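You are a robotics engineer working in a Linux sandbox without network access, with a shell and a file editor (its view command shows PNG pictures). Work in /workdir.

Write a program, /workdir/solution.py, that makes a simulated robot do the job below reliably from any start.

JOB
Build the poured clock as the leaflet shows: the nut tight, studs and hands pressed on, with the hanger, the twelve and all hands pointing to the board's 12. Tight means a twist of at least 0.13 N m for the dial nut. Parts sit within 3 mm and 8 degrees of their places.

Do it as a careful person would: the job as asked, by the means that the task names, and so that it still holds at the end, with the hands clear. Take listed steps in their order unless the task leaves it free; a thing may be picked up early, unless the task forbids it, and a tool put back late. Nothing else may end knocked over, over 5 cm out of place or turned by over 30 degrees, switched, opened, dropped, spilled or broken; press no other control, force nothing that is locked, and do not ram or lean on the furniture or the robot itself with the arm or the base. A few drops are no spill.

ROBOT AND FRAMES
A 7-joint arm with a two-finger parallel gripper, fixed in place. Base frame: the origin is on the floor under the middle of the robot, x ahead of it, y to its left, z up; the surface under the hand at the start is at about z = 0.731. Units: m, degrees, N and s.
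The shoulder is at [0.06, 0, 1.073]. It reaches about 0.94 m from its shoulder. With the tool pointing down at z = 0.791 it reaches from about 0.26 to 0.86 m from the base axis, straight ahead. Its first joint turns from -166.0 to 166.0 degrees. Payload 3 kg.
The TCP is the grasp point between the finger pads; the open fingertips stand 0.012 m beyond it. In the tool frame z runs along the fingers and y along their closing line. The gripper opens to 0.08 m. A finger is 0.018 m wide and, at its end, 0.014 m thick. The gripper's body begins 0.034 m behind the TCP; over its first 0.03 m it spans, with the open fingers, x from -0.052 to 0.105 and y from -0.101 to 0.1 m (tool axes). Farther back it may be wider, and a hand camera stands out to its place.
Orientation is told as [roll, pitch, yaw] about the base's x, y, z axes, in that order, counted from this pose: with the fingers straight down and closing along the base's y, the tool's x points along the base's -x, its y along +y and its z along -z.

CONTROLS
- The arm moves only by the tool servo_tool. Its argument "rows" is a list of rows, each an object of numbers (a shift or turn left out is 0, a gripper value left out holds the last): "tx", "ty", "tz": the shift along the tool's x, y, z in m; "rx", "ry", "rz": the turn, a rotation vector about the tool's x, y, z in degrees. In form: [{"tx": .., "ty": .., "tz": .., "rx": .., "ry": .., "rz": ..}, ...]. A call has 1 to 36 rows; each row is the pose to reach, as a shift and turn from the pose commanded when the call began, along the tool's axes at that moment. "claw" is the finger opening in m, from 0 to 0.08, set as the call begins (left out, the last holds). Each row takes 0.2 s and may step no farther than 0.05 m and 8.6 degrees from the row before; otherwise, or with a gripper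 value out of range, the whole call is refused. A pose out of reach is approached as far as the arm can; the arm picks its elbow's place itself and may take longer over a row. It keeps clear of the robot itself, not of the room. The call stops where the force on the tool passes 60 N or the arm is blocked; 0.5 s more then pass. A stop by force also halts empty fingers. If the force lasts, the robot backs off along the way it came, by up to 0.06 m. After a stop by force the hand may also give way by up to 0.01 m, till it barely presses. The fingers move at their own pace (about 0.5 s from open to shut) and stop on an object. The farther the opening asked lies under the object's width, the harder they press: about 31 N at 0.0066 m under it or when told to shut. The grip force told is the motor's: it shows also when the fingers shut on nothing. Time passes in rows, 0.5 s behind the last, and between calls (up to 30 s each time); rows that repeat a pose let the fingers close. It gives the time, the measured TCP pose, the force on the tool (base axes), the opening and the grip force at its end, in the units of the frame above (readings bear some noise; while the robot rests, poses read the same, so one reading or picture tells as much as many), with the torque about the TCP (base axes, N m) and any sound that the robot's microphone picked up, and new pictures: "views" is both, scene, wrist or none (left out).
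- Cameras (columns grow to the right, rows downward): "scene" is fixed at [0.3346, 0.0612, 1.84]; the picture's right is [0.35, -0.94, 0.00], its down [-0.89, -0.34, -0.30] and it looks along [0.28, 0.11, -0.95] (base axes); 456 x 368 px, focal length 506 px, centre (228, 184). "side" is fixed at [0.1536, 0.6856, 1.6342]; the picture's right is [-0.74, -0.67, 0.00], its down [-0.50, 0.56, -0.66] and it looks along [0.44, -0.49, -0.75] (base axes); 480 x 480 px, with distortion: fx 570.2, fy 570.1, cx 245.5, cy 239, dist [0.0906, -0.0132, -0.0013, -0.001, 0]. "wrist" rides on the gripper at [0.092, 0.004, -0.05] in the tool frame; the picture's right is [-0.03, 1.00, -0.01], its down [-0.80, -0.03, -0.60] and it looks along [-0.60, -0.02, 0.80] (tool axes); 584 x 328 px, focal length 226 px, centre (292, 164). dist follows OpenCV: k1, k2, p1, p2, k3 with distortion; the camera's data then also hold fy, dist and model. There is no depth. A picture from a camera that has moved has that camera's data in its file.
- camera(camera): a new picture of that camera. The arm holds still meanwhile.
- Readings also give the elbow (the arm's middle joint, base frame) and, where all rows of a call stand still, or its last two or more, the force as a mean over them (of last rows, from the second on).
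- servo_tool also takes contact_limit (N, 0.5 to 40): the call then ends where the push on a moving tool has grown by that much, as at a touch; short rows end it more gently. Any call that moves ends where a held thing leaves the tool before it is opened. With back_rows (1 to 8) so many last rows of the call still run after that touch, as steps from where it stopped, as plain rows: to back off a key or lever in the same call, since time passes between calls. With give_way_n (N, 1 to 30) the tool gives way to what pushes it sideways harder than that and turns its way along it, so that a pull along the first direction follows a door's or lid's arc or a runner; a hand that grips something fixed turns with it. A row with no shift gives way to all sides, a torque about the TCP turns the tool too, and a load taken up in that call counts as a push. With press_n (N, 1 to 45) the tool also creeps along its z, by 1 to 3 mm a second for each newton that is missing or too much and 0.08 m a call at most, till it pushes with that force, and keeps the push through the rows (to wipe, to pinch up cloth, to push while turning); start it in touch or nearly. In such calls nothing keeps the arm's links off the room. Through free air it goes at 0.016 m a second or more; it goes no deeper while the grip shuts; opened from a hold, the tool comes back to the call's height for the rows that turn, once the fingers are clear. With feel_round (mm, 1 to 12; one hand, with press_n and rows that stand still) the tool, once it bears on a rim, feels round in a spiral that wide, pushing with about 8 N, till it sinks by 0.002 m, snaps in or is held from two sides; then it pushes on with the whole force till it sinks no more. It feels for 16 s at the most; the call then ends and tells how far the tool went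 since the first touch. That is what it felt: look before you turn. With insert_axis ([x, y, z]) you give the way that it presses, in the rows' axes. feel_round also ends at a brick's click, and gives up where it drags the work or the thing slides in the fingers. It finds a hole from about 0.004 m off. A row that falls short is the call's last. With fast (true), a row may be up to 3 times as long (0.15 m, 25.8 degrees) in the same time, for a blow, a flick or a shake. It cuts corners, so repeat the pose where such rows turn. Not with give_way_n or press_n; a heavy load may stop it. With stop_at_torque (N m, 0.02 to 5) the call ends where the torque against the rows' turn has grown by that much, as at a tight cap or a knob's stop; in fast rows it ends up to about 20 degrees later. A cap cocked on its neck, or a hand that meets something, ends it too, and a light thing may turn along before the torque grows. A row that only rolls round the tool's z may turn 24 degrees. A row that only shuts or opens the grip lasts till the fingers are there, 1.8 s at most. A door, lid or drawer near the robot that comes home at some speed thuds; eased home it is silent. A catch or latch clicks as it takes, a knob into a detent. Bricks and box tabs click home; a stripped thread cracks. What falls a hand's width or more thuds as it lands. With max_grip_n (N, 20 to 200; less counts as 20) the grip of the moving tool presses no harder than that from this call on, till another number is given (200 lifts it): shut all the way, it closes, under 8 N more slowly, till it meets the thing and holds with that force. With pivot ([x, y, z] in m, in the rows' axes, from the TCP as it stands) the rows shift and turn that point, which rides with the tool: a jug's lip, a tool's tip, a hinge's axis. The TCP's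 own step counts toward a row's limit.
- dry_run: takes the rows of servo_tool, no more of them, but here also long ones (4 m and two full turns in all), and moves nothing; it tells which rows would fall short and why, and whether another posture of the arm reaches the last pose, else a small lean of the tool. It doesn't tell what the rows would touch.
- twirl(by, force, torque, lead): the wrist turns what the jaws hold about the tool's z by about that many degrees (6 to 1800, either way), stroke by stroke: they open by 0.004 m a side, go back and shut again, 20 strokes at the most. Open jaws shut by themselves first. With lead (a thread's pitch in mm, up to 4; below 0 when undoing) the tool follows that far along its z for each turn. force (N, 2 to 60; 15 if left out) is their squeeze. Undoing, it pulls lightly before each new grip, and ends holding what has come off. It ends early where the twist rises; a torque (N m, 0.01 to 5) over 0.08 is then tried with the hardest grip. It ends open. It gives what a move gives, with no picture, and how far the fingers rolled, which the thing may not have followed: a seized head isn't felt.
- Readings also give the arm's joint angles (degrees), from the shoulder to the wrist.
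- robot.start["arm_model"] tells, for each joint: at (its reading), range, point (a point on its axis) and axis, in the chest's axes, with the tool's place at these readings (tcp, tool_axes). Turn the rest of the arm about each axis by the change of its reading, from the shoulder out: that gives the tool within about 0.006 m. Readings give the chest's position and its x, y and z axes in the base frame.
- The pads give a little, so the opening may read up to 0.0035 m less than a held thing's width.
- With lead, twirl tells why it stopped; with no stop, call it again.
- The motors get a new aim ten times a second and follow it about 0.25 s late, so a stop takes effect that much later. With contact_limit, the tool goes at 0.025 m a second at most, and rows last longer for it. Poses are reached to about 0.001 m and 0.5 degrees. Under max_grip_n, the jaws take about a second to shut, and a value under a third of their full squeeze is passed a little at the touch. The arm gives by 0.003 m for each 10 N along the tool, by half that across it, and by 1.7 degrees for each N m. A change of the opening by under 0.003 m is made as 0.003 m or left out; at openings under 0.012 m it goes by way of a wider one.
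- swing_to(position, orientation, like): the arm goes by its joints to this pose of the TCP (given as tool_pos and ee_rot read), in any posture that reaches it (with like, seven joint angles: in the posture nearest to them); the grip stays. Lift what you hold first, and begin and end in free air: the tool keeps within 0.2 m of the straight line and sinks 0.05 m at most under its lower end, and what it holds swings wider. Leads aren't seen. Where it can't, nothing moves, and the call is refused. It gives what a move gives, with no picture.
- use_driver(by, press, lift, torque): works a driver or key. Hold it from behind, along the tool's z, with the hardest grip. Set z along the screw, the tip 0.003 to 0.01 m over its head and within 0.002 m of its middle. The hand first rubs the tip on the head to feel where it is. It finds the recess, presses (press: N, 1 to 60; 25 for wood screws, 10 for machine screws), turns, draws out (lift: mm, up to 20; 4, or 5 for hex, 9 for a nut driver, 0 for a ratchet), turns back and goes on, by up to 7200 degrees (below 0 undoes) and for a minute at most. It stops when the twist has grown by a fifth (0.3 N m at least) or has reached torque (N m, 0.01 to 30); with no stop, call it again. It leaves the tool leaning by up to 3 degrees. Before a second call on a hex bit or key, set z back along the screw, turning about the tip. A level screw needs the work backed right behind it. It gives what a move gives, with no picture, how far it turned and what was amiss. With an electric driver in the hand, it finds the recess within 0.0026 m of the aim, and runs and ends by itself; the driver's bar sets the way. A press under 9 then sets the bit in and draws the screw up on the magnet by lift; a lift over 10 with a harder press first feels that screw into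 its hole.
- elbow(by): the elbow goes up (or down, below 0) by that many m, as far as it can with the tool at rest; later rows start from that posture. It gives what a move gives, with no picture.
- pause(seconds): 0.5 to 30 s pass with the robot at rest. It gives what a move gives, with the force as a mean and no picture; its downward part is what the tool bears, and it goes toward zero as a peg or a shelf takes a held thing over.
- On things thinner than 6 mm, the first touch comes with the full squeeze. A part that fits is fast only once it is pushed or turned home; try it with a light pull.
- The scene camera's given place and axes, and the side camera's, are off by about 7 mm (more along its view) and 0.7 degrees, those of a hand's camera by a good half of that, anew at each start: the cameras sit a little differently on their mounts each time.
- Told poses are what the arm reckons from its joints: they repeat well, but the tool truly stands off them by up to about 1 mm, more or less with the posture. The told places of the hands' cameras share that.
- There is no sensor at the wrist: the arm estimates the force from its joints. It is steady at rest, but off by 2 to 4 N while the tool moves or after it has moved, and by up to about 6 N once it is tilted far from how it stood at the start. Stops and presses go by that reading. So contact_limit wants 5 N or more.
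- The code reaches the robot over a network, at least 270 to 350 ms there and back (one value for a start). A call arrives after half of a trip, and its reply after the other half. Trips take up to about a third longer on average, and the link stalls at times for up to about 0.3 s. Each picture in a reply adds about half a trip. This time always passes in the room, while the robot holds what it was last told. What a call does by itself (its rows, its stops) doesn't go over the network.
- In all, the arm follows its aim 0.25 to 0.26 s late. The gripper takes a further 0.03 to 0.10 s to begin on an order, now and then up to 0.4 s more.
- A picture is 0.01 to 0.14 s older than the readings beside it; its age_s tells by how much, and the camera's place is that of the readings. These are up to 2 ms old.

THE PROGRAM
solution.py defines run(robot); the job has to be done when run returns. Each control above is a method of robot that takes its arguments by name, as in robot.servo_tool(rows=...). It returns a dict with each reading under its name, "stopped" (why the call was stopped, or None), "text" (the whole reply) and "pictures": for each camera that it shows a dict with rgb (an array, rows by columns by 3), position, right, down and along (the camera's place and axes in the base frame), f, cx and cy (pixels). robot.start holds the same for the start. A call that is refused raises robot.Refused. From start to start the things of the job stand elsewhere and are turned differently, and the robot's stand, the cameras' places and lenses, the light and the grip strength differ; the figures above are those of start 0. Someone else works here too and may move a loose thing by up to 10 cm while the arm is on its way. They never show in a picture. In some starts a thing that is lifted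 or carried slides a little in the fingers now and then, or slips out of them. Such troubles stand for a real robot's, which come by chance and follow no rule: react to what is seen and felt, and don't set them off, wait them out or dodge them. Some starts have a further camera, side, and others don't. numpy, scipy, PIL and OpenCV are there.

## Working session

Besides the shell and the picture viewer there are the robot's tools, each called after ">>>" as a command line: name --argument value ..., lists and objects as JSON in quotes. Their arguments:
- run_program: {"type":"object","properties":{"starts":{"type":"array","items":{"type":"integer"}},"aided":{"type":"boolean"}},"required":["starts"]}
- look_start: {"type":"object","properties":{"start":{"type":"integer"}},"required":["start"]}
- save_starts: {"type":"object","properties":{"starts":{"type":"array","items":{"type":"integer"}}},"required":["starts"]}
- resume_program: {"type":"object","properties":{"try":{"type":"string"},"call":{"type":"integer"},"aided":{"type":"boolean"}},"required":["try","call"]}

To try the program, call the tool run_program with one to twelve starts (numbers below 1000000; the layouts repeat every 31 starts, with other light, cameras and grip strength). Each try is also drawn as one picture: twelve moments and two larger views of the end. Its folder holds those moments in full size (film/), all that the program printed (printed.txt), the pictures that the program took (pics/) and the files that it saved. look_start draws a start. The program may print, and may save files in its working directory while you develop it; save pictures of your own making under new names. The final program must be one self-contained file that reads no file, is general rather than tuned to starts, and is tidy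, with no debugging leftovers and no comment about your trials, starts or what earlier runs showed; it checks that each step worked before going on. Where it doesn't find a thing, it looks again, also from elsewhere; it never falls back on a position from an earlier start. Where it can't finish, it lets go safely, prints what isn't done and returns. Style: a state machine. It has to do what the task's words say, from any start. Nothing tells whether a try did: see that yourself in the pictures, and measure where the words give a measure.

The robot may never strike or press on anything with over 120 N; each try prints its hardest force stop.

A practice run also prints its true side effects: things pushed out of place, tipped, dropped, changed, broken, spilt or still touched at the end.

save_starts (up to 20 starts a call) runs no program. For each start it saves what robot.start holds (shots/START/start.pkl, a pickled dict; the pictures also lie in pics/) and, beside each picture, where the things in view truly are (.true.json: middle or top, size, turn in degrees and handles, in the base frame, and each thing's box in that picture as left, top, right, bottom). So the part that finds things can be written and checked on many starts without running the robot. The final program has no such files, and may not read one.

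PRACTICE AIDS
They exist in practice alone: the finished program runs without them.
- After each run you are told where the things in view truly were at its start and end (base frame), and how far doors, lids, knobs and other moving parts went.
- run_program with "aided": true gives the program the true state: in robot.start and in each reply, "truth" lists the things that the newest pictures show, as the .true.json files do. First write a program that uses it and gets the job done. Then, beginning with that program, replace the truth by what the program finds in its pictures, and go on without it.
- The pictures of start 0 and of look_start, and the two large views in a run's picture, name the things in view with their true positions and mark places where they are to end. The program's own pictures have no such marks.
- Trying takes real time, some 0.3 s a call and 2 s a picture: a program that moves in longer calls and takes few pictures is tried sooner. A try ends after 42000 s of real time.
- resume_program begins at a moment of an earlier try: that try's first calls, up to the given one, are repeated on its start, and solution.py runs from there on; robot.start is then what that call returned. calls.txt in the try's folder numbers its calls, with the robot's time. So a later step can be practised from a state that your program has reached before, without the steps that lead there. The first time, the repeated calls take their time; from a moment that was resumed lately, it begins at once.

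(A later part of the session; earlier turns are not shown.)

```bash
cd /workdir; cat src/30_* src/40_*
```

```text
# ---------------------------------------------------------------- seeing

class View:
    """A picture with its camera. For the hand camera, tool is where the tool stood."""

    def __init__(self, picture):
        axes = np.c_[picture["right"], picture["down"], picture["along"]]
        self.told = Pose(np.array(picture["position"]) * 1000, Rotation.from_matrix(axes).as_matrix())
        self.camera = self.told
        self.focal = np.array([picture["f"], picture.get("fy", picture["f"])])
        self.centre = np.array([picture["cx"], picture["cy"]]) - 0.5
        self.distortion = picture.get("dist")
        self.rgb = cv2.GaussianBlur(np.asarray(picture["rgb"], np.float32), (0, 0), 0.7)
        self.vivid = 2 * self.rgb - self.rgb.mean(2, keepdims=True)
        self.open = np.zeros(self.rgb.shape[:2], np.float32)
        self.open[3:-3, 3:-3] = 1
        self.grey = np.ones(3, np.float32)
        self.tool, self.opening = None, None

    def project(self, points):
        local = (points - self.camera.p) @ self.camera.R
        flat = local[..., :2] / np.maximum(local[..., 2:], 1e-3)
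        if self.distortion is not None:
            k1, k2, p1, p2, k3 = self.distortion
            x, y = np.clip(flat[..., 0], -1, 1), np.clip(flat[..., 1], -1, 1)
            r2 = x * x + y * y
            gain = 1 + r2 * (k1 + r2 * (k2 + r2 * k3))
            flat = flat * gain[..., None] + np.stack([2 * p1 * x * y + p2 * (r2 + 2 * x * x),
                                                      2 * p2 * x * y + p1 * (r2 + 2 * y * y)], -1)
        return np.clip(np.nan_to_num(flat * self.focal + self.centre, nan=-3000), -3000, 3000)

    def hide(self, corners):
        """Leaves out of all measuring what a convex body with these corners covers."""
        hull = cv2.convexHull(np.round(self.project(corners)).astype(np.int32))
        cv2.fillConvexPoly(self.open, hull, 0)


def sample(image, pixels, method=cv2.INTER_LINEAR):
    grid = np.atleast_3d(pixels).reshape(len(pixels), -1, 2).astype(np.float32)
    values = cv2.remap(image, grid, None, method, borderMode=cv2.BORDER_REPLICATE)
    return values.reshape(pixels.shape[:-1] + image.shape[2:])


def ramp(value, low, high):
    return np.clip((value - low) / (high - low), 0, 1)


def colour_map(view, colour):
    """How well each pixel has the named colour (0 to 1), judged against the board's grey."""
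    level = np.log((view.rgb + 4) / view.grey)
    red, blue = level[..., 0] - level[..., 1], level[..., 2] - level[..., 1]
    if colour == "red":
        return ramp(red, 0.45, 0.75)
    if colour == "teal":
        return ramp(-red, 0.1, 0.35)
    if colour == "brass":
        return ramp(-blue - 0.6 * np.maximum(red, 0), 0.15, 0.4)
    brightness = view.rgb.mean(2)
    small = cv2.resize(brightness, None, fx=0.25, fy=0.25, interpolation=cv2.INTER_AREA)
    around = cv2.resize(cv2.medianBlur(small.astype(np.uint8), 27), brightness.shape[::-1])
    contrast = np.log((brightness + 4) / (around.astype(np.float32) + 4))
    plain = ramp(-np.hypot(red, blue), -0.4, -0.2)
    if colour == "black":
        return plain * ramp(-contrast, 0.15, 0.45)
    if colour == "white":
        return plain * ramp(contrast, 0.0, 0.25)
    return plain


def edge_grain(view, pixels):
    """Edge directions over a grid of pixels, as doubled angles of length up to 1."""
    image = cv2.GaussianBlur(sample(view.vivid, pixels), (0, 0), 0.8)
    slope = cv2.Sobel(image, -1, 0, 1, scale=0.125) + 1j * cv2.Sobel(image, -1, 1, 0, scale=0.125)
    floor = (1.0 + 0.018 * image.mean(2)) ** 2 * 3
    return ((slope ** 2).sum(2) / ((np.abs(slope) ** 2).sum(2) + floor)).astype(np.complex64)


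def search(views, shape, frame, size, reach, step, yaws, colour=None, patches=()):
    """Slides and turns shape over the plane of frame; gives (score, pose) of the best places."""
    half = np.ceil(np.broadcast_to(reach, 2) / step).astype(int)
    rows, columns = 2 * half + 1
    scores = np.zeros((len(yaws), rows, columns), np.float32)
    counts = np.zeros((rows, columns), np.float32)
    patches = np.reshape(patches, (-1, 3)) * size
    margin = int(np.nanmax(np.linalg.norm(shape(UP * 500)[:, :2], axis=1)) * size / step) + 3
    axes = [np.arange(-n - margin, n + margin + 1) * step for n in half]
    plane = np.stack(np.meshgrid(*axes, [0.0], indexing="ij"), -1)[:, :, 0]

    def window(layer, point):
        i, j = np.round(point[:2] / step).astype(int) + margin
        return layer[i:i + rows, j:j + columns]

    for view in views:
        eye, grains = frame.inverse()(view.camera.p) / size, {}
        pixels = view.project(frame(plane + UP * (patches[0, 2] if colour else 0)))
        visible = sample(view.open, pixels)
        counts += window(visible, np.zeros(2))
        tint = (sample(colour_map(view, colour), pixels) - 0.6) * visible if colour else None
        for score, yaw in zip(scores, yaws):
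            outline = placed(shape(turn_z(-yaw) @ eye), Pose(R=turn_z(yaw)), size)
            outline = outline[np.isfinite(outline[:, 0]) & (np.abs(outline[:, 5]) < 0.5)]
            for point in outline:
                z = round(point[2], 1)
                if z not in grains:
                    pixels = view.project(frame(plane + UP * z))
                    grain = edge_grain(view, pixels) * sample(view.open, pixels)
                    grains[z] = grain.real.copy(), grain.imag.copy()
                normal = -complex(point[3], point[4]) ** 2 / len(outline)
                score += normal.real * window(grains[z][0], point) + normal.imag * window(grains[z][1], point)
            for point in patches @ turn_z(yaw).T:
                score += window(tint, point) * (0.5 / len(patches))
    best, which = scores.max(0) / np.maximum(counts, 1), scores.argmax(0)
    found = []
    for _ in range(4):
        i, j = np.unravel_index(best.argmax(), best.shape)
        spot = Pose([(i - half[0]) * step, (j - half[1]) * step, 0], turn_z(yaws[which[i, j]]))
        found.append((float(best[i, j]), frame @ spot))
        best[max(i - 5, 0):i + 6, max(j - 5, 0):j + 6] = -1
    return found


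def best_match(matches):
    return max(matches, key=lambda match: match[0])


def nearest_edges(view, outline, reach):
    """For each sample, the picture's edge across it: its pixel, its normal and a weight."""
    pixels = view.project(outline[:, :3])
    along = view.project(outline[:, :3] + 0.05 * outline[:, 3:]) - pixels
    along /= np.linalg.norm(along, axis=1, keepdims=True) + 1e-9
    normal = along[:, ::-1] * [-1, 1]
    steps = np.arange(-reach - 1, reach + 1.01, 0.5)
    across = pixels[:, None] + normal[:, None] * steps[None, :, None]
    profile = sum(sample(view.vivid, across + k * along[:, None], cv2.INTER_CUBIC) for k in (-1, 0, 1)) / 3
    slope = np.linalg.norm(profile[:, 2:] - profile[:, :-2], axis=2)
    before, here, after, steps = slope[:, :-2], slope[:, 1:-1], slope[:, 2:], steps[2:-2]
    merit = here * ((here >= before) & (here >= after)) * np.exp(-0.5 * (steps / reach) ** 2)
    pick = np.arange(len(pixels)), merit.argmax(1)
    bend = np.minimum(before[pick] - 2 * here[pick] + after[pick], -1e-6)
    offset = steps[pick[1]] + np.clip(0.25 * (before[pick] - after[pick]) / bend, -0.25, 0.25)
    visible = sample(view.open, pixels) > 0.99
    weight = visible * (merit[pick] > 4) * np.minimum(here[pick] / 15, 1)
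    return pixels + normal * offset[:, None], normal, weight, visible


def fit(model, spread, reaches):
    """Finds the values for which the outlines model(values), as (view, outline) pairs, lie on
    the pictures' edges. spread says how far each value may be from 0. Also gives the share of
    the visible samples that found their edge."""
    spread = np.array(spread, float)
    free = np.flatnonzero(spread)
    values, prior = np.zeros(len(spread)), (1.0 / spread[free]) ** 2

    def gaps(trial, edges):
        return np.concatenate([((view.project(outline[:, :3]) - found[0]) * found[1]).sum(1)
                               for (view, outline), found in zip(model(trial), edges)])

    for reach in reaches:
        edges = [nearest_edges(view, outline, reach) for view, outline in model(values)]
        gap = gaps(values, edges)
        slopes = np.array([gaps(values + 0.01 * np.eye(len(values))[i], edges) - gap for i in free]).T * 100
        weight = np.concatenate([found[2] for found in edges]) * (np.abs(slopes).max(1) < 50)
        change = np.zeros(len(free))
        for softness in (3, 2, 1.5, 1, 1, 1, 1):
            trust = weight / (1 + ((gap + slopes @ change) / (softness * max(0.35, reach / 5))) ** 2)
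            change = -np.linalg.solve(slopes.T @ (slopes * trust[:, None]) + np.diag(prior),
                                      slopes.T @ (trust * gap) + prior * values[free])
        values[free] += change
    on_edge = (np.abs(gaps(values, edges)) < 0.9) & (weight > 0.4)
    return values, on_edge.sum() / max(sum(found[3].sum() for found in edges), 0.3 * len(on_edge))


def refine(views, shape, pose, size, spread, reaches=(4, 3, 2, 1.5)):
    """The pose near the given one at which shape fits the views best, and how well."""
    change, quality = fit(lambda values: [(view, seen_from(view, shape, pose.nudged(values), size))
                                          for view in views], spread, reaches)
    return pose.nudged(change), quality


def spot_board(view, table_z):
    """Seeks the board anywhere within the arm's reach; gives the match's score and the board."""
    frame = Pose([450, 100, table_z - TABLE_Z])
    rough = search([view], board_shape, frame, 0.96, (550, 850), 12, np.arange(-180, 180, 3.0))
    matches = [(*search([view], board_shape, pose, size, 36, 4, np.arange(-4, 4.1, 0.8))[0], size)
               for _, near in rough[:2] for pose in (near, near.nudged([-40, 0, 0, 0, 0, 180]))
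               for size in np.arange(0.88, 1.05, 0.016)]
    score, pose, size = best_match(matches)
    return score, Board(pose, size)


# ---------------------------------------------------------------- the arm

FINGERTIP, FINGER_THICKNESS = 12.0, 14.0
SHOULDER_OVER_TABLE = 342.0  # roughly; the calibration measures the true height
ROW_KEYS = ("tx", "ty", "tz", "rx", "ry", "rz")


class Arm:
    """Moves the tool and keeps the latest readings. aim is the pose last commanded."""

    def __init__(self, robot):
        self.robot = robot
        self.sounds = ""
        self.read(robot.start)
        self.aim = self.pose
        joints = np.array(robot.start["arm_model"]["point"]) * 1000
        self.shoulder = joints[0] + np.array(robot.start["chest position"]) * 1000
        self.span = length(joints[3] - joints[0]) + length(joints[5] - joints[3])
        self.bracket = self.pose.inverse() @ View(robot.start["pictures"]["wrist"]).told
        self.mount_error = Pose()
        self.grey = np.full(3, 128, np.float32)

    def read(self, reply):
        self.reply = reply
        axes = Rotation.from_euler("xyz", reply["ee_rot"], degrees=True).as_matrix() @ FINGERS_DOWN
        self.pose = Pose(np.array(reply["tool_pos"]) * 1000, axes)
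        self.force = np.array(reply["force"], float)
        self.opening = reply["opening"] * 1000
        self.stopped = reply["stopped"]
        self.sounds += str(reply.get("heard", ""))

    def look(self):
        return self.mounted(View(self.robot.camera(camera="wrist")["pictures"]["wrist"]), self.opening)

    def mounted(self, view, opening):
        """Gives a hand camera's view its true camera place, and masks the fingers."""
        view.camera, view.tool = view.told @ self.mount_error, view.told @ self.bracket.inverse()
        view.opening, view.grey = opening, self.grey
        view.open[3:-3, 3:-3] = 1
        for side in (1, -1):
            for section in ([(-1, 11.5), (16, 11.5), (-1, -6.5), (16, -6.5)],
                            [(7, -5), (19, -5), (0, -32), (32, -32)]):
                view.hide(view.tool([(x, side * (opening / 2 + y), z) for x in (-9.5, 9.5) for y, z in section]))
        return view

    def overreach(self, pose):
        """By how much the wrist would lie beyond the stretched arm; below 0 it is in reach."""
        hub = pose.inverse()(self.shoulder) - [0, 0, -207]
        return np.hypot(length(hub[:2]) - 88, hub[2]) - self.span

    def within_reach(self, pose):
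        """The pose, drawn towards the robot if the arm is too short for it."""
        inward = (self.shoulder - pose.p) * [1, 1, 0]
        for share in np.arange(0, 0.5, 0.005):
            if self.overreach(pose.shifted(inward * share)) < -12:
                return pose.shifted(inward * share)
        return pose

    def posture(self, pose):
        """The lean of the fingers as a turn vector, and the heading that the wrist can take."""
        axis = np.cross(-UP, pose.R[:, 2])
        lean = axis * np.degrees(np.arctan2(length(axis), -pose.R[2, 2])) / max(length(axis), 1e-9)
        heading = bearing(-(turn(-lean) @ pose.R)[:, 0])
        middle = bearing(pose.p - self.shoulder) + 45
        return lean, middle + wrap(heading - middle)

    def twist(self, pose):
        """How far the wrist is turned from the middle of its range."""
        return abs(self.posture(pose)[1] - bearing(pose.p - self.shoulder) - 45)

    def between(self, start, goal, pace):
        (lean0, heading0), (lean1, heading1) = self.posture(start), self.posture(goal)
        angle = np.hypot(length(lean1 - lean0), heading1 - heading0)
        count = int(max(length(goal.p - start.p) / pace, angle / 7.0)) + 1
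        return [Pose(start.p + (goal.p - start.p) * t,
                     turn(lean0 + (lean1 - lean0) * t) @ tool_axes(heading0 + (heading1 - heading0) * t))
                for t in np.arange(1, count + 1) / count]

    def rows(self, poses):
        steps = [self.aim.inverse() @ pose for pose in poses]
        return [dict(zip(ROW_KEYS, map(float, [*step.p / 1000, *turn_vector(step.R)]))) for step in steps]

    def follow(self, poses, **options):
        """Runs through the poses, one row each; False if the arm was stopped on the way."""
        while poses:
            batch, poses = poses[:21], poses[21:]
            self.read(self.robot.servo_tool(rows=self.rows(batch), **options))
            if self.stopped or "press_n" in options:
                self.aim = self.pose
                return not self.stopped
            self.aim = batch[-1]
        return True

    def move(self, *goals, pace=45.0, **options):
        poses = []
        for goal in goals:
            poses += self.between(poses[-1] if poses else self.aim, goal, pace)
        return self.follow(poses, **options)

    def go(self, *goals, **options):
        """A move that nothing should stop."""
        if not self.move(*goals, **options):
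            raise Trouble(f"a move was {self.stopped}")

    def settle(self, goal, tolerance=0.45):
        """Comes down on a goal in free air, in short steps that take out the arm's lag."""
        lag = np.zeros(3)
        for height in (4.0, 2.0, 0.0):
            self.go(goal.raised(height).shifted(-lag), pace=10)
            miss = (self.pose.p - goal.p) * [1, 1, 0]
            if length(miss) > tolerance:
                lag += 0.6 * miss

    def sink(self, z, touch=8.0):
        """Straight down to the height z; False if something was touched before."""
        return self.move(self.aim.raised(z - self.aim.p[2]), pace=3, contact_limit=touch)

    def push_home(self, most):
        """Pushes down a little harder at a time, giving way sideways, until a snap is heard."""
        unloaded, start = self.force, self.pose.p[2]
        for _ in range(int(most)):
            load = self.force - unloaded
            trace("p", self.pose.p[2] - start, load)
            if "snap" in self.sounds or load[2] > most or self.pose.p[2] < start - 6:
                break
            self.follow([self.aim.shifted([*np.clip(load[:2] / 8, -0.6, 0.6), -1.5])] * 2)
        self.move(Pose(self.pose.p, self.aim.R), pace=8)
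        return "snap" in self.sounds

    def jaws(self, opening, **options):
        self.follow([self.aim], claw=float(np.clip(opening, 0, 80)) / 1000, **options)
    def pinch(self, width):
        """Closes on a soft thing only until the motor feels it, so that it keeps its shape."""
        for squeeze in np.arange(0.6, 2.3, 0.3):
            self.jaws(width + 4.5)
            self.jaws(width - squeeze)
            if self.reply["grip_force"] > 1.0:
                return
        raise Trouble("the jaws do not feel it")
```

```bash
cd /workdir; cat src/45_* src/50_* src/60_*
```

```text
# ---------------------------------------------------------------- room for the hand

def block(x0, x1, y0, y1, top):
    """An upright solid: middle, half sides, rounding and top, in the board's frame."""
    return (x0 + x1) / 2, (y0 + y1) / 2, (x1 - x0) / 2, (y1 - y0) / 2, 0, top


def pillar(centre, radius, top):
    return centre[0], centre[1], 0, 0, radius, top


FIXTURES = [block(-900, 900, -1200, 1200, TABLE_Z), block(-190, 150, -430, 430, 0),
            block(-35, 35, -35, 35, 59), block(-28, 28, -28, 28, MOVEMENT_TOP),
            *[pillar(post, 6, POST_TOP) for post in POSTS], pillar(STAND, STAND_RADIUS, STAND_TOP),
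            block(-146, -124, -340, -160, 12), block(60, 98, 153, 167, HANGER.rest_z),
            *[pillar(kind.rests[0], 6.5, kind.rest_z) for kind in (RUBBER, BRASS, NUT)],
            *[block(x + side - 4, x + side + 4, y - 13, y + 13, 14) for x, y in HAND_RESTS for side in (-22, 22)]]
SHAFT = pillar((0, 0), 4, SHAFT_TIP)
LEAFLET_FOOT, LEAFLET_SLOPE, LEAFLET_HALF_WIDTH = 160.0, 60.0, 225.0


def gaps_to(solids, points):
    """The distance from each point to the nearest solid, below 0 inside."""
    solids = np.array(solids, float)
    out = np.abs(points[:, None, :2] - solids[:, :2]) - solids[:, 2:4]
    side = np.linalg.norm(np.maximum(out, 0), axis=2) + np.minimum(out.max(2), 0) - solids[:, 4]
    above = points[:, 2:] - solids[:, 5]
    return (np.hypot(np.maximum(side, 0), np.maximum(above, 0)) + np.minimum(np.maximum(side, above), 0)).min(1)


def gaps_to_leaflet(points):
    slope = np.radians(LEAFLET_SLOPE)
    ahead = (LEAFLET_FOOT - points[:, 0]) * np.sin(slope) + (points[:, 2] - TABLE_Z) * np.cos(slope)
    return np.maximum(ahead, np.abs(points[:, 1]) - LEAFLET_HALF_WIDTH)


def box_points(xs, ys, zs, spacing):
    grid = np.stack(np.meshgrid(*[np.linspace(low, high, int(abs(high - low) / spacing) + 2)
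                                  for low, high in (xs, ys, zs)]), -1).reshape(-1, 3)
    return grid[np.isin(grid[:, 0], xs) | np.isin(grid[:, 1], ys) | np.isin(grid[:, 2], zs)]


HAND_BODY = np.vstack([box_points((-32, 32), (-102, 102), (-100, -34), 14),
                       box_points((-52, 105), (-22, 22), (-80, -34), 16),
                       box_points((-45, 45), (-45, 45), (-260, -100), 40)])


def finger_points(opening):
    finger = box_points((-9, 9), (0, 14), (-34, FINGERTIP), 6)
    finger[:, 1] = opening / 2 + finger[:, 1] * np.interp(finger[:, 2], (-34, -5), (2.2, 1))
    return np.vstack([finger, finger * [1, -1, 1]])

# ---------------------------------------------------------------- calibration

def fingers_view(arm, views):
    """The views merged in the tool's frame: the fingers stay sharp and the room blurs away."""
    first, axes = views[0], arm.bracket.R.T
    return View({"rgb": np.mean([view.rgb for view in views], 0), "position": arm.bracket.p / 1000,
                 "right": axes[0], "down": axes[1], "along": axes[2],
                 "f": first.focal[0], "cx": first.centre[0] + 0.5, "cy": first.centre[1] + 0.5})


def mount_from_fingers(arm, fingers, opening):
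    """How far the hand camera sits from its told place, by where it sees the pads."""
    pads = finger_shape(opening)
    plane = Pose([8.7, 0, 0], turn([0, 90, 0]))
    flat = placed(pads, plane.inverse())
    _, seen = best_match(search([fingers], lambda eye: flat, plane.shifted([depth, 0, 0]), 1, 22, 0.6, [0])[0]
                         for depth in np.arange(-14, 14.1, 1.0))
    return Pose((plane.p - seen.p) @ arm.bracket.R)


def adjust(arm, board, near, far, fingers):
    """Fits the camera's mounting and the board's place and size to all pictures at once."""
    pads, mount = finger_shape(near[0].opening), arm.mount_error

    def unpack(values):
        pose = board.pose.nudged(np.r_[values[6:9], 0, 0, values[9]])
        return mount.nudged(values[:6]), Board(pose, board.size + values[10] / 100)

    def model(values):
        error, trial = unpack(values)
        for view in [*near, *far, fingers]:
            view.camera = view.told @ error
        return ([(view, seen_from(view, nest_shape, trial.pose, trial.size)) for view in near]
                + [(view, seen_from(view, board_shape, trial.pose, trial.size)) for view in far]
                + [(fingers, pads)] * 2)

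    values, quality = fit(model, [3, 3, 3, 1, 1, 1, 5, 5, 5, 2, 4], (5, 4, 3, 2, 1.5))
    arm.mount_error, board = unpack(values)
    for view in near + far:
        arm.mounted(view, view.opening)
    return board, quality


def calibrate_on_board(arm, board):
    """Looks at the board from several sides; gives its exact place and size."""
    arm.go(arm.within_reach(board.tool(-70, 0, 290)), claw=0.07)
    far = [arm.look()]
    near = []
    for x, y, z, heading in ((0, -45, 160, -90), (45, 0, 160, 0), (-45, 0, 150, 0), (0, 25, 160, 90)):
        arm.go(arm.within_reach(board.tool(x, y, z, heading)))
        near.append(arm.look())
    fingers = fingers_view(arm, near + far)
    arm.mount_error = mount_from_fingers(arm, fingers, arm.opening)
    for view in near + far:
        arm.mounted(view, view.opening)
    _, pose = best_match(search(near, nest_shape, board.pose.raised(height), board.size, 50, 2, [0])[0]
                         for height in np.arange(-24, 25, 3))
    board, _ = adjust(arm, Board(pose, board.size), near, [], fingers)
    board, quality = adjust(arm, board, near, far, fingers)
    trace("calibrated", quality, board.size, arm.mount_error.p)
    if quality < 0.55:
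        raise Trouble("the hand camera does not make out the board")
    bare = np.array([board.at(x, y, 0) for x in (-170, -140, -110) for y in range(-120, 121, 20)])
    arm.grey = np.median(sample(far[0].rgb, far[0].project(bare)), 0) + 4
    return board


def scene_view(robot, board):
    """A picture of the scene camera, with the camera's place corrected by the known board."""
    view = View(robot.camera(camera="scene")["pictures"]["scene"])
    _, seen = best_match(search([view], board_shape, board.pose.raised(height), board.size, 50, 2,
                                np.arange(-2.5, 2.6, 0.5))[0] for height in (-20, -10, 0, 10, 20))
    seen, quality = refine([view], board_shape, seen, board.size, [10, 10, 15, 0.7, 0.7, 1], (3, 3, 2, 1.5))
    trace("scene", quality)
    view.camera = board.pose @ seen.inverse() @ view.told
    return view


# ---------------------------------------------------------------- working at the board

TRAVEL_Z = 145.0
ALL_YAWS = np.arange(-180, 180, 3.0)


class Bench:
    """The arm at the work board. solids holds, for each step, what its part takes up."""

    def __init__(self, arm, board):
        self.arm, self.board = arm, board
        self.solids = {}
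        for step in LEAFLET:
            self.note(step, board.place(*step.rests[0], step.kind.rest_z))

    def note(self, step, part):
        centres = self.board.local(part([(x * self.board.size, 0, 0) for x, _ in step.kind.discs]))
        self.solids[step] = [pillar(centre, radius, centre[2] + step.kind.height)
                             for centre, (_, radius) in zip(centres, step.kind.discs)]

    def room(self, tool, opening, but=None):
        """The room that the hand has to spare at this pose, below 0 if it would touch something."""
        solids = [*FIXTURES, SHAFT, *(solid for step, some in self.solids.items() if step is not but for solid in some)]
        fingers = self.board.local(tool(finger_points(opening)))
        spare = min(gaps_to(solids, fingers).min() - 0.3, gaps_to_leaflet(fingers).min())
        if spare < 0:
            return spare
        body = self.board.local(tool(HAND_BODY))
        return min(spare, gaps_to(solids, body).min() - 3, gaps_to_leaflet(body).min() - 5)

    def allows(self, tool, opening, but=None):
        return self.arm.overreach(tool) < -8 and self.arm.twist(tool) < 160 and self.room(tool, opening, but) >= 0

    def travel(self, goal, **options):
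        """Up, across and down to the goal; straight there if it is near and the way is free."""
        level = self.board.at(0, 0, TRAVEL_Z)[2]
        corners = [pose.raised(max(level - pose.p[2], 0)) for pose in (self.arm.aim, goal)]
        direct = self.arm.between(self.arm.aim, goal, 12)
        if len(direct) < 10 and all(self.room(pose, self.arm.opening) > 3 for pose in direct):
            corners = []
        self.arm.go(*map(self.arm.within_reach, corners), goal, **options)

    def look_at(self, point, heading, past, height):
        """A view with the fingers past the point and above it, as near to the heading as can be."""
        for rise in (0, 25, 50, 90, 150):
            for swing in sorted(range(-165, 181, 15), key=abs):
                axes = tool_axes(self.board.pose.yaw + heading + swing)
                tool = self.arm.within_reach(Pose(point - axes[:, 0] * past + UP * (height + rise), axes))
                if self.allows(tool, 60):
                    self.travel(tool, claw=0.06)
                    return self.arm.look()
        raise Trouble("there is no place to look from")

    def examine(self, kind, spot):
        """Takes a close look round the spot; gives the part's pose, or None if it isn't there."""
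        size, top = self.board.size, spot(UP * kind.height)
        if kind is FACE:
            view, reach, step = self.look_at(top, -30, -110, 110), 50, 2
        else:
            view, reach, step = self.look_at(top, 0, 45, 45), 35 if kind.pointed else 22, 1
        score, part = search([view], kind.shape, spot, size, reach, step, ALL_YAWS if kind.pointed else [0],
                             kind.colour, kind.patches)[0]
        part, quality = refine([view], kind.shape, part, size, [3, 3, 0.2, 0, 0, 5 * kind.pointed])
        trace("examine", score, quality, self.board.local(part.p), wrap(part.yaw - self.board.pose.yaw))
        return (part, view) if score > 0.72 and quality > 0.55 else None

    def likely_spots(self, kind, levels):
        """Looks over the whole board from above; gives the spots that are most like the part."""
        board, matches = self.board, []
        for y in sorted(range(-450, 451, 180), key=lambda y: abs(y - kind.rests[0][1])):
            for x in (-170, 30):
                view = self.look_at(board.at(x, y, 0), 0, 10, 150 if kind is not FACE else 230)
                for z in levels:
                    matches += search([view], kind.shape, board.place(x, y, z), board.size, (130, 100), 1.5,
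                                      ALL_YAWS if kind.pointed else [0], kind.colour, kind.patches)[:2]
        return [spot for score, spot in sorted(matches, key=lambda match: -match[0]) if score > 0.4]

    def grasp(self, step, part, seat):
        """The tool's poses for taking the part and for putting it on its seat, as upright as can be."""
        kind, size, ahead = step.kind, self.board.size, self.board.pose.yaw
        headings = [part.yaw, part.yaw + 180] if kind.pointed else ahead + np.arange(-165, 181, 15)
        headings = sorted(headings, key=lambda heading: abs(wrap(heading - ahead)))
        slants = [(lean, roll) for lean in range(-32, 33, 4) for roll in (0, 3, -3, 6, -6)]
        for lean, roll in sorted(slants, key=lambda slant: abs(slant[0]) + 2 * abs(slant[1])):
            tip = np.array([kind.grip[0], 0, kind.grip[1]]) * size + UP * 7 * abs(np.sin(np.radians(lean)))

            def tool(pose, heading):
                axes = tool_axes(heading, lean) @ turn([roll, 0, 0])
                return Pose(pose(tip) - axes[:, 2] * FINGERTIP, axes)

            for heading in headings:
                take = tool(part, heading)
                if self.allows(take, kind.width + 12, step):
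                    for turned in [heading + seat.yaw - part.yaw] if kind.pointed else headings:
                        if self.allows(tool(seat, turned).raised(7), kind.width + 8, step):
                            return take, tool(seat, turned)
        raise Trouble("it cannot be gripped where it lies")

    def straddle(self, step, head):
        """The open hand with one fingertip on a stud's head and the other just over the far side of the face."""
        inward = bearing(self.board.pose.p - head)
        slope = np.degrees(np.arcsin((head[2] - self.board.at(0, 0, FACE_TOP)[2] - 1.5) / (80 + FINGER_THICKNESS)))
        for swing in (25, -25, 35, -35):
            across = turn_z(inward + swing) @ turn([0, slope, 0])
            tools = [Pose(head + across @ [42, 0, FINGERTIP], across @ tool_axes(side)) for side in (90, -90)]
            for tool in sorted(tools, key=self.arm.twist):
                if self.allows(tool.raised(2), 80, step):
                    return tool
        raise Trouble("there is no room to press it")
```

```bash
cd /workdir; cat src/70_* src/80_* src/85_*
```

```text
# ---------------------------------------------------------------- the face

BITE, FACE_TILT = 21.0, 18.0


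def under_rim(face, radius, heading, pitch, opening):
    """The tool, pitched down along the heading, with its lower finger under the face's rim."""
    inward = np.cross(turn_z(heading)[:, 1], face.R[:, 2])
    frame = Pose(face.p - inward * radius, turn_z(heading) @ turn([0, pitch, 0]))
    return frame @ Pose([BITE - FINGERTIP, 0, opening / 2], tool_axes(0, 90) @ turn_z(-90))


def taking_poses(board, face, heading):
    """The open jaws' way onto the rim of the face as it lies on its stand."""
    at_rim = under_rim(face.raised(-1), FACE_RADIUS * board.size, heading, 26, 80)
    before = at_rim.shifted(-at_rim.R[:, 2] * 30)
    return [before.raised(15), before, at_rim]


def laying_poses(board, heading):
    """The face leaning on the far posts, and the tool as it holds it, has let it down and has left it."""
    seat, radius, along = board.place(0, 0, POST_TOP), FACE_RADIUS * board.size, turn_z(heading)[:, 0]
    far_posts = max(along @ (board.at(*post, POST_TOP) - seat.p) for post in POSTS) + 6 * board.size
    leaning = Pose(seat.p + UP * (1 + far_posts * np.tan(np.radians(FACE_TILT))),
                   turn(turn_z(heading)[:, 1] * FACE_TILT) @ seat.R)
    down = under_rim(seat.raised(-1), radius, heading, 27, 80)
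    return leaning, [under_rim(leaning, radius, heading, FACE_TILT, FACE_THICKNESS * board.size),
                     down, down.shifted(-along * 35)]


def face_headings(bench, step, face):
    """The pairs of headings for taking and for laying the face that leave the hand room, best first."""
    board = bench.board

    def free(poses):
        return all(bench.arm.overreach(pose) < -8 and bench.room(pose, 80, step) >= 0 for pose in poses)

    takes = [heading for heading in board.pose.yaw - 51 + np.array(sorted(range(-40, 111, 2), key=abs))
             if free(taking_poses(board, face, heading))]
    lays = [heading for heading in board.pose.yaw - 78 + np.array(sorted(range(-10, 19, 2), key=abs))
            if free(laying_poses(board, heading)[1])]
    if not takes or not lays:
        raise Trouble("there is no room to take it by its rim")
    return [(take, lay) for take in takes[:5] if abs(take - takes[0]) < 10 for lay in lays[:5]]


def twisting_stroke(bench, face, angle):
    """Poses of the open fingertips on the face's top that turn it about its middle, by up to angle."""
    top, outward, best = face(UP * FACE_THICKNESS * bench.board.size), bearing(face.p - bench.arm.shoulder), []
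    for offset, lean in ((0, 0), (0, 12), (0, -20), (8, -28), (15, -34), (22, -40)):

        def tool(heading):
            axes = tool_axes(outward + heading, lean)
            return Pose(top + turn_z(outward + heading)[:, 0] * offset
                        - axes @ [8.5 * np.sign(lean), 0, FINGERTIP], axes)

        spans = [[]]
        for heading in range(-110, 205, 5):
            if bench.allows(tool(heading).raised(2), 80):
                spans[-1].append(heading)
            else:
                spans.append([])
        span = max(spans, key=len)
        if len(span) > 1:
            sweep = min(abs(angle), span[-1] - span[0], 100)
            middle = np.clip(20, span[0] + sweep / 2, span[-1] - sweep / 2)
            stroke = [tool(middle + np.sign(angle) * sweep * t) for t in np.linspace(-0.5, 0.5, int(sweep / 4) + 2)]
            best = max(best, stroke, key=len)
            if sweep >= min(abs(angle), 55):
                break
    if not best:
        raise Trouble("there is no room to turn it")
    return best


def twist_face(bench, face, angle):
    arm, stroke = bench.arm, twisting_stroke(bench, face, angle)
    bench.travel(stroke[0].raised(8), claw=0.08)
    arm.move(stroke[0].raised(-4), pace=3, contact_limit=9)
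    arm.follow([pose.raised(-3.5) for pose in stroke], contact_limit=20)
    arm.go(arm.aim.raised(35))


# ---------------------------------------------------------------- what the states share

class Job:
    """What is known about the work so far."""

    def __init__(self, robot):
        self.robot, self.arm = robot, Arm(robot)
        self.bench = None
        self.to_do = list(LEAFLET)
        self.visits = Counter()     # how often each state has run for the present step
        self.part = None            # where the present step's part was last seen lying
        self.view = None            # the view in which it was seen
        self.hold = None            # its pose in the tool's frame while it is held
        self.put = None             # the tool's pose for putting it on its seat
        self.face = None            # the face's pose once it is on the shaft

    @property
    def step(self):
        return self.to_do[0]

    @property
    def board(self):
        return self.bench.board

    def seat(self, step=None):
        step = step or self.step
        if step.kind is STUD:
            return self.face @ Pose(turn_z(-30 * step.hour) @ [STUD_CIRCLE, 0, FACE_THICKNESS] * self.board.size)
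        return self.board.place(0, 0, step.seat_z)

    def askew(self, pose):
        """How far a part points away from the board's 12."""
        return wrap(pose.yaw - self.board.pose.yaw)

    def gripping(self):
        return -3.5 < self.arm.opening - self.step.kind.width * self.board.size < 1.5

    def release(self, rise):
        self.arm.jaws(self.step.kind.width + 8)
        self.hold, self.part = None, None
        self.arm.go(self.arm.aim.raised(rise), pace=15)

    def sight_clock(self):
        """Looks at the clock from two sides and brings the places of shaft and face up to date."""
        board, size = self.board, self.board.size
        views = [self.bench.look_at(board.at(0, 0, FACE_TOP), heading, 15, 75) for heading in (0, 90)]
        if self.face is None:
            shape, guess = nest_shape, board.pose
        else:
            shape, guess = face_shape, board.place(0, 0, POST_TOP)
        _, seen = search(views, shape, guess, size, 14, 1, [0] if self.face is None else np.arange(-30, 31, 2.0))[0]
        seen, quality = refine(views, shape, seen, size, [3, 3, 0.2, 0, 0, 3])
        shaft, shaft_quality = refine(views, shaft_shape(min(self.step.seat_z + self.step.kind.height, 93)),
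                                      board.pose.shifted((seen.p - board.pose.p) * [1, 1, 0]), size,
                                      [0.5, 0.5, 0, 0, 0, 0], (2, 1.5, 1.5))
        trace("sight", quality, board.local(seen.p), self.askew(seen), "shaft", shaft_quality, board.local(shaft.p))
        if quality < 0.45:
            raise Trouble("the clock does not look as it should")
        if self.face is None:
            board.pose = Pose(shaft.p, seen.R)
        else:
            board.pose, self.face = shaft, seen
        return views

    def see_in_hand(self):
        """Where the picture shows the held part, in the tool's frame."""
        kind, view = self.step.kind, self.arm.look()
        seen, quality = refine([view], kind.shape, view.tool @ self.hold, self.board.size,
                               [3, 0.5, 0, 0, 0, 5 * kind.pointed], (5, 4, 3, 2))
        trace("in hand", quality, (self.hold.inverse() @ view.tool.inverse() @ seen).p, (self.hold.inverse() @ view.tool.inverse() @ seen).yaw)
        return view.tool.inverse() @ seen


# ---------------------------------------------------------------- states: finding and fetching

def survey(job):
    """Finds the board. Each further attempt moves the arm elsewhere and asks every camera."""
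    arm, pictures = job.arm, job.robot.start["pictures"]
    attempt = job.visits["survey"] - 1
    if attempt:
        aside = (55, -55, 0)[attempt % 3]
        arm.go(Pose(arm.shoulder + turn_z(aside) @ [400, 0, 40], tool_axes(aside)))
        pictures = {name: job.robot.camera(camera=name)["pictures"][name] for name in pictures}
    score, board = best_match(spot_board(View(pictures[name]), arm.shoulder[2] - SHOULDER_OVER_TABLE)
                              for name in (pictures if attempt else ["scene"]))
    trace("board", score)
    if score < 0.35:
        raise Trouble("the work board is not in sight")
    job.bench = Bench(arm, calibrate_on_board(arm, board))
    trace(job)
    return "find"


def find(job):
    """Looks where the part was last seen, then on the rests for it, then over the whole board."""
    bench, step, kind = job.bench, job.step, job.step.kind

    def spots():
        if job.part is not None:
            yield job.part
        yield from (job.board.place(*rest, kind.rest_z) for rest in step.rests)
        yield from bench.likely_spots(kind, {kind.rest_z, 0, TABLE_Z})[:6]

    for spot in spots():
        found = bench.examine(kind, spot)
        if found:
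            job.part, job.view = found
            bench.note(step, job.part)
            return "turn face" if kind is FACE else "grip"
    raise Trouble("it is nowhere to be seen")


def grip(job):
    arm, bench, kind, size = job.arm, job.bench, job.step.kind, job.board.size
    take, job.put = bench.grasp(job.step, job.part, job.seat())
    bench.travel(take.raised(25))
    view = arm.look()
    part, _ = refine([job.view, view], kind.shape, job.part, size, [3, 3, 0.3, 0, 0, 5 * kind.pointed])
    _, quality = refine([view], kind.shape, part, size, [0.3, 0.3, 0, 0, 0, 0], (2,))
    trace("before grip", quality, part.p - job.part.p, take.tilt)
    if quality < 0.45 or length(part.p - job.part.p) > 2:
        raise Trouble("it is no longer where it was")
    take = take.shifted(part.p - job.part.p)
    job.part = part if kind.pointed else Pose(part.p, turn_z(take.yaw))
    arm.jaws(kind.width + 12)
    arm.settle(take.raised(kind.height + 3))
    if not arm.sink(take.p[2]) and arm.pose.p[2] > take.p[2] + 1.5:
        raise Trouble("the fingers met something on their way down")
    if kind is RUBBER:
        arm.pinch(kind.width * size)
    else:
        arm.jaws(0)
    if not job.gripping():
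        raise Trouble("the jaws did not close on it")
    job.hold = arm.pose.inverse() @ job.part
    trace("hold", job.hold.p, arm.opening - kind.width * size, arm.reply["grip_force"])
    job.hold.p[1] = 0
    job.see_in_hand()
    arm.go(arm.aim.raised(25), pace=10)
    return "carry"


def carry(job):
    """Brings the part over its seat and makes sure that it is still in the jaws."""
    arm, seat = job.arm, job.seat()
    above = 12 if job.step.kind is STUD else job.board.at(0, 0, SHAFT_TIP + 6)[2] - seat.p[2]
    job.put = job.put.shifted(seat.p - job.put(job.hold.p))
    job.bench.travel(job.put.raised(above + 10))
    arm.settle(job.put.raised(above))
    if not job.gripping():
        raise Trouble("it has slipped out of the jaws")
    job.see_in_hand()
    arm.sounds = ""
    return "lower"


# ---------------------------------------------------------------- states: fitting

def lower(job):
    """Lowers the part over the shaft or into its hole, and feels round where it catches on an edge."""
    arm, step = job.arm, job.step
    home = job.put.p[2] + (THREAD_TOP - step.seat_z) * job.board.size * (step.kind is NUT)
    if step.fixing == "let go":
        home += job.seat().p[2] + 0.7 - job.put(finger_points(arm.opening))[:, 2].min()
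    for _ in range(4):
        arm.sink(home - 0.5 * (step.fixing != "let go"), touch=6)
        trace("lowered", arm.pose.p - job.put.p, arm.pose.p[2] - home, arm.force, arm.sounds)
        if arm.pose.p[2] < home + 2.5 or "snap" in arm.sounds:
            return step.fixing
        arm.follow([arm.aim] * 2, press_n=7, feel_round=3, insert_axis=list(map(float, -UP @ arm.aim.R)))
        trace("felt", arm.pose.p - job.put.p, arm.stopped)
    raise Trouble("it does not go down on its seat")


def screw(job):
    """Runs the nut down in strokes until the twist has stopped three strokes in a row."""
    arm, shaft = job.arm, job.board.pose.p
    first = bearing(shaft - arm.shoulder) + 185
    top, turned, stops = arm.pose.p[2] - 0.4, 0.0, 0

    def tool(angle):
        sunk = min((turned + angle) / 360 * THREAD_PITCH, NUT_TRAVEL - 0.4) * job.board.size
        return Pose([*shaft[:2], top - sunk], tool_axes(first - angle))

    while stops < 3:
        beyond = turned - 360 * NUT_TRAVEL / THREAD_PITCH
        if beyond > 1200:
            raise Trouble("it does not come tight")
        arm.jaws(NUT.width + 10)
        arm.go(tool(0), tool(0))
        arm.jaws(0)
        if not job.gripping():
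            raise Trouble("it is not on the thread")
        angles = np.arange(20, (280 if beyond < -200 else 140) + 1, 20)
        through = arm.follow([tool(angle) for angle in angles], stop_at_torque=TIGHT if beyond < 600 else 0.75 * TIGHT)
        stops = 0 if through else stops + 1
        turned += (first - arm.posture(arm.pose)[1]) % 360 if through else first - arm.posture(arm.pose)[1]
        trace("stroke", round(turned), stops, arm.reply["moment"][2], arm.force)
    return "let go"


def press_stud(job):
    """The studs stand outside the posts, so one finger presses while the other keeps the face from tipping."""
    arm = job.arm
    job.release(20)
    arm.jaws(80)
    tool = job.bench.straddle(job.step, job.seat()(UP * (STUD.height + 1) * job.board.size))
    job.bench.travel(tool.raised(12))
    arm.settle(tool.raised(2))
    snapped = arm.push_home(48)
    arm.go(tool.raised(45))
    if not snapped:
        raise Trouble("it does not snap home")
    return "check"


def press_hand(job):
    if not job.arm.push_home(20):
        raise Trouble("it does not snap home")
    return "let go"


def let_go(job):
    job.release(45)
    return "check"


def check(job):
    """Sees whether the part sits on its seat."""
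    step, kind = job.step, job.step.kind
    views = job.sight_clock()
    seat = job.seat()
    part, quality = refine(views, kind.shape, seat, job.board.size, [1, 1, 2, 0, 0, 5 * kind.pointed])
    score, _ = search(views, kind.shape, part, job.board.size, 0.7, 0.7, [0], kind.colour, kind.patches)[0]
    trace("check", score, quality, part.p - seat.p, job.askew(part))
    return "next step"


def next_step(job):
    job.bench.note(job.step, job.seat())
    print(f"{job.to_do.pop(0).name}: done")
    job.visits.clear()
    job.part = None
    return "find" if job.to_do else "finish"


# ---------------------------------------------------------------- states: the face

def turn_face(job):
    """Turns the face on its stand until the hand can both take it and lay it with the twelve ahead."""
    pairs = face_headings(job.bench, job.step, job.part)
    turns = [wrap(take - lay - job.askew(job.part)) for take, lay in pairs]
    for (take, _), angle in zip(pairs, turns):
        if abs(angle) <= 1:
            job.heading = take
            return "grip face"
    twist_face(job.bench, job.part, turns[0])
    return "find"


def grip_face(job):
    arm = job.arm
    over, before, at_rim = taking_poses(job.board, job.part, job.heading)
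    arm.go(arm.within_reach(arm.aim.raised(40)), over.raised(75), over, pace=30, claw=0.08)
    arm.go(before, at_rim, pace=5, contact_limit=10)
    arm.jaws(0)
    if not job.gripping():
        raise Trouble("the jaws did not close on its rim")
    arm.go(at_rim.raised(20), pace=5)
    arm.go(at_rim.raised(90), pace=15)
    return "lay face"


def lay_face(job):
    """Threads the face over the shaft, leans it on the far posts and lets its near side down."""
    arm, board = job.arm, job.board
    leaning, (holding, down, away) = laying_poses(board, job.heading - job.askew(job.part))
    arm.go(holding.raised(70), holding.raised(28), pace=20)
    arm.settle(holding.raised(19))
    seen, quality = refine([scene_view(job.robot, board)], face_shape, leaning.raised(19), board.size, [4, 4, 0, 0, 0, 3])
    miss = (seen.p - leaning.p) * [1, 1, 0]
    trace("face in hand", quality, miss @ turn_z(job.heading - job.askew(job.part)), job.askew(seen) - job.askew(leaning), arm.opening)
    if quality > 0.4:
        arm.go(arm.aim.shifted(-miss))
    arm.sink(holding.p[2])
    trace("face down", arm.pose.p - holding.p, arm.force)
    if arm.pose.p[2] > holding.p[2] + 9:
        raise Trouble("its hole does not go over the shaft")
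    for opening in (30, 55, 80):
        arm.jaws(opening)
    arm.go(down, pace=3)
    arm.go(away, pace=8)
    arm.go(away.raised(80))
    job.face = job.seat()
    return "check"


# ---------------------------------------------------------------- states: setbacks and the end

def recover(job):
    return "finish"


def finish(job):
    arm = job.arm
    arm.move(arm.within_reach(arm.aim.raised(100)))
    if job.to_do:
        print("Not done:", ", ".join(step.name for step in job.to_do))
    return None


STATES = {"survey": survey, "find": find, "grip": grip, "carry": carry, "lower": lower, "screw": screw,
          "press stud": press_stud, "press hand": press_hand, "let go": let_go, "check": check, "next step": next_step,
          "turn face": turn_face, "grip face": grip_face, "lay face": lay_face,
          "recover": recover, "finish": finish}


def run(robot):
    job, state = Job(robot), "survey"
    job, state = trace.resume(job, state)
    while state:
        job.visits[state] += 1
        trace(job, state)
        try:
            state = STATES[state](job)
        except (Trouble, robot.Refused) as trouble:
            print(f"{job.step.name}, {state}: {trouble}")
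            trace("TROUBLE", state, trouble)
            state = "recover"
```

```bash
cd /workdir/dev; cat mk.sh rec.py res.py ed.py tr.sh tt.sh lg.sh show.py x1.py; ls ../runs
```

```text
#!/bin/bash
# mk.sh [experiment.py]
cd /workdir; cat src/*.py ${1:+dev/$1} dev/rec.py > solution.py; python3 -m py_compile solution.py

# ---- dev recorder
import pickle as _pk, traceback as _tb
_LOG=[]; _TXT=open('log.txt','w'); _SNAP=[]; _OFF=[0]
def log(*a): print(*[round(float(x),2) if isinstance(x,(float,np.floating)) else x for x in a],file=_TXT,flush=True)
np.set_printoptions(suppress=True,precision=1,linewidth=200)
_B=[];_LAST={}
def _truth(T):
    b=_B[-1];n=0
    for t in T:
        key=t['name']
        if 'centre' not in t: continue
        if key=='hour stud':
            c=np.array(t['centre']);key=None
            if any(k[0]=='S' and length(np.array(v[0])-c)<.0012 for k,v in _LAST.items()): continue
            key='S%d'%len(_LAST)
        v=(t['centre'],t['yaw'],t['tilt'])
        if _LAST.get(key)!=v:
            _LAST[key]=v; log('      T',t['name'],b.local(np.array(t['centre'])*1000).round(1),'yaw %.0f'%wrap(t['yaw']+90-b.pose.yaw),'tilt',t['tilt'],'z',((np.array(t['foot_top_z'])*1000-b.pose.p[2])/b.size).round(1))
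def _loc(o):
    if not _B: return o['tool_pos'],o['ee_rot']
    b=_B[-1];return b.local(np.array(o['tool_pos'])*1000).round(1),np.round(np.array(o['ee_rot'])-[0,0,b.pose.yaw],1)
def _slim(o):
    o=dict(o);o['pictures']={c:{**p,'rgb':cv2.imencode('.png',np.asarray(p['rgb']))[1]} for c,p in (o.get('pictures') or {}).items()};return o
class _Rec:
    def __init__(s,r): s._r=r; s.start=r.start; s.Refused=r.Refused; _LOG.append(('start',{},_slim(r.start)))
    def __getattr__(s,n):
        def f(**k):
            try: o=getattr(s._r,n)(**k)
            except s._r.Refused as e:
                log('REFUSED',n,e); raise
            _LOG.append((n,k,_slim(o)));i=len(_LOG)-1+_OFF[0]
            skip=('stopped','text','clock','tool_pos','ee_rot','force','moment','opening','grip_force','joint angles','elbow',"joints allow a turn about the tool's z of",'chest position','chest axes','truth','pictures','taken','mean force')
            ex={a:b for a,b in o.items() if a not in skip}
            kk={a:(len(b) if a=='rows' else (round(b,4) if isinstance(b,float) else b)) for a,b in k.items() if a!='insert_axis'}
            if 'tool_pos' in o: log(f'  #{i} {o["clock"]:.0f}s',n[:5],kk,*_loc(o),'F',o['force'],'o',round(o['opening']*1000,1),o['grip_force'],o['stopped'] or '',ex or '')
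            else: log(f'  #{i}',n,kk,o['text'] if n!='camera' else '')
            if 'truth' in o and _B: _truth(o['truth'])
            return o
        return f
def _enc(x):
    if isinstance(x,Pose): return ('@P',x.p,x.R)
    if isinstance(x,Board): return ('@B',_enc(x.pose),x.size)
    if isinstance(x,Step): return ('@S',LEAFLET.index(x))
    if isinstance(x,View): return None
    if isinstance(x,Counter): return ('@C',dict(x))
    if isinstance(x,dict): return ('@D',[(_enc(k),_enc(v)) for k,v in x.items() if k not in('robot','arm','bench','reply')])
    if isinstance(x,(list,tuple)): return [_enc(v) for v in x]
    return x
def _dec(x):
    if isinstance(x,list): return [_dec(v) for v in x]
    if not isinstance(x,tuple): return x
    return {'@P':lambda:Pose(x[1],x[2]),'@B':lambda:Board(_dec(x[1]),x[2]),'@S':lambda:LEAFLET[x[1]],'@C':lambda:Counter(x[1]),'@D':lambda:{_dec(k):_dec(v) for k,v in x[1]}}[x[0]]()
def trace(*a):
    if not isinstance(a[0],Job): return log(' ',*a)
    job=a[0]
    if job.bench and not _B: _B.append(Board(job.board.pose,job.board.size))
    if len(a)>1:
        i=len(_LOG)-1+_OFF[0];log('==',i,job.step.name if job.to_do else '-',':',a[1])
        if job.bench: _SNAP.append((i,a[1],_enc(vars(job)),_enc(vars(job.arm)),_enc(vars(job.bench))))
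def _restore(job,snap):
    job.bench=Bench.__new__(Bench);job.bench.arm=job.arm
    for o,d in zip((job,job.arm,job.bench),snap[2:]): vars(o).update(_dec(d))
def _resume(job,state):
    if not _RES: return job,state
    _restore(job,_RES[1]);_OFF[0]=_RES[1][0];return job,_RES[1][1]
trace.resume=_resume
_RES=None
_run=run
def run(robot):
    r=_Rec(robot)
    if _RES: r.start={**_RES[0],'pictures':{c:{**p,'rgb':np.zeros((8,8,3),np.uint8)} for c,p in _RES[0]['pictures'].items()}};_LOG[0]=('start',{},_slim(r.start))
    try: _run(r)
    except Exception: log('TROUBLE CRASH',_tb.format_exc()); print(_tb.format_exc()[-600:])
    finally: _pk.dump((_LOG,_SNAP,_OFF[0]),open('log.pkl','wb')); _TXT.close()
# res.py RUN CALL [state]: builds solution.py so that it resumes at the state that began at that call
import sys,pickle,base64,os,glob
d=glob.glob(f'/workdir/runs/{sys.argv[1]}')[0];n=int(sys.argv[2])
L,S,off=pickle.load(open(d+'/log.pkl','rb'))
st={k:v for k,v in L[0][2].items() if k not in('truth','text')};st['pictures']={c:{**p,'rgb':None} for c,p in st['pictures'].items()}
snap=list([s for s in S if s[0]==n][0])
if len(sys.argv)>3: snap[1]=sys.argv[3]
os.system('/workdir/dev/mk.sh '+os.environ.get('EXP',''))
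open('/workdir/solution.py','a').write(f'\nimport base64\n_RES=_pk.loads(base64.b64decode({base64.b64encode(pickle.dumps((st,snap)))!r}))\n');print('resume',snap[:2])
def sub(name,a,b):
    import glob
    path=glob.glob(f'/workdir/src/{name}*.py')[0]
    t=open(path).read(); assert t.count(a)==1,(path,a,t.count(a)); open(path,'w').write(t.replace(a,b))
def redef(name,head,new):
    """replaces the def/class that starts with head (with its indent)"""
    import glob,re
    path=glob.glob(f'/workdir/src/{name}*.py')[0];t=open(path).read();assert t.count('\n'+head)==1,(head,t.count('\n'+head))
    a=t.index('\n'+head)+1;ind=len(head)-len(head.lstrip())
    m=re.search(r'\n+ {0,%d}[^ \n]'%ind,t[a:]);b=a+m.start() if m else len(t)-1
    open(path,'w').write(t[:a]+new.strip('\n')+t[b:])
#!/bin/bash
# tr.sh run [from] [to]: the program's own trace
awk -v a=${2:-0} -v b=${3:-99999} '/^  #/{n=substr($1,2)+0} /^==/{n=$2+0} n>=a&&n<=b' /workdir/runs/$1/log.txt | grep -vE '^  #|^      T' | sed -e "s/  */ /g; s/\[ /[/g; s/ \]/]/g" | tr '\n' ';' | sed -e 's/;== /\n/g' | cut -c1-${4:-420}; echo
#!/bin/bash
# tt.sh run from to pattern: truth changes with the call numbers
awk -v a=$2 -v b=$3 -v p="$4" '/^  #/{n=substr($1,2)+0} n>=a&&n<=b&&/^      T/&&$0~p{print "#" n,$0}' /workdir/runs/$1/log.txt | sed -e 's/  */ /g; s/T \(poured \)\?\(clock \)\?\(hour s\)\?//; s/\[ /[/g; s/ \]/]/g; s/ tilt 0//; s/ z \[.*//; s/ washer//' | tr '\n' ';'; echo
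#!/bin/bash
# lg.sh run from to
awk -v a=$2 -v b=${3:-99999} '/^  #/{n=substr($1,2)+0} n>=a&&n<=b' /workdir/runs/$1/log.txt | grep -v ' camera ' | sed -e "s/{'mean force[^}]*}//; s/'//g; s/ servo / /; s/rows: /r/; s/contact_limit: /cl/; s/  */ /g; s/\[ /[/g; s/clock //; s/ washer//; s/the force on the tool changed by as much as was asked.*/touch/" | cut -c1-${4:-170}
import sys,pickle,cv2,numpy as np
from mont import mont
# show.py run calls|a-b ... [crop=x0,y0,x1,y1] [s=2] [cols=4]
a=sys.argv[1:];o=dict(x.split('=') for x in a if '=' in x);a=[x for x in a if '=' not in x]
ims=[];lab=[]
for x in a:
    if 'start' in x: L,S,off=pickle.load(open(f'/workdir/runs/{x}/log.pkl','rb'));continue
    r=x.split('-')
    for i in range(max(int(r[0]),off),min(int(r[-1])+1,len(L)+off)):
      for c,p in L[i-off][2]['pictures'].items():
        im=cv2.imdecode(p['rgb'],1)[:,:,::-1]
        if 'crop' in o: x0,y0,x1,y1=map(int,o['crop'].split(','));im=im[y0:y1,x0:x1]
        ims.append(im);lab.append(str(i))
cv2.imwrite('/workdir/v/a.png',mont(ims,int(o.get('cols',4)),float(o.get('s',1)),lab))
def exp(job):
    arm=job.arm;k=RUBBER;s=job.board.size
    job.part,job.view=job.bench.examine(k,job.board.place(*k.rests[0],k.rest_z))
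    take,_=job.bench.grasp(job.step,job.part,job.seat())
    job.bench.travel(take.raised(25));arm.jaws(36);arm.settle(take.raised(5));arm.sink(take.p[2])
    for d in (1,0,-.3,-.6,-.9,-1.2,-1.5,-1.8,-2.2):
        arm.jaws(24*s+4.5);arm.jaws(24*s+d);g=[arm.reply['grip_force']];o=[arm.opening]
        for n in range(3): arm.follow([arm.aim]);g.append(arm.reply['grip_force']);o.append(arm.opening)
        arm.go(arm.aim.raised(3));g.append(arm.reply['grip_force']);arm.look();arm.go(arm.aim.raised(-3))
        trace('G',d,np.array(o)-24*s,g,len(_LOG))
STATES['exp']=exp
003_start5
004_start18
004_start3
004_start5
004_start9
006_start1
006_start3
007_start3
008_start3
009_start3
010_start3
011_start3
012_start3
013_start3
014_start3
015_start15
015_start3
016_start3
017_start3
018_start3
019_start3
020_start3
021_start3
022_start0
022_start6
023_start0
024_start0
024_start6
```

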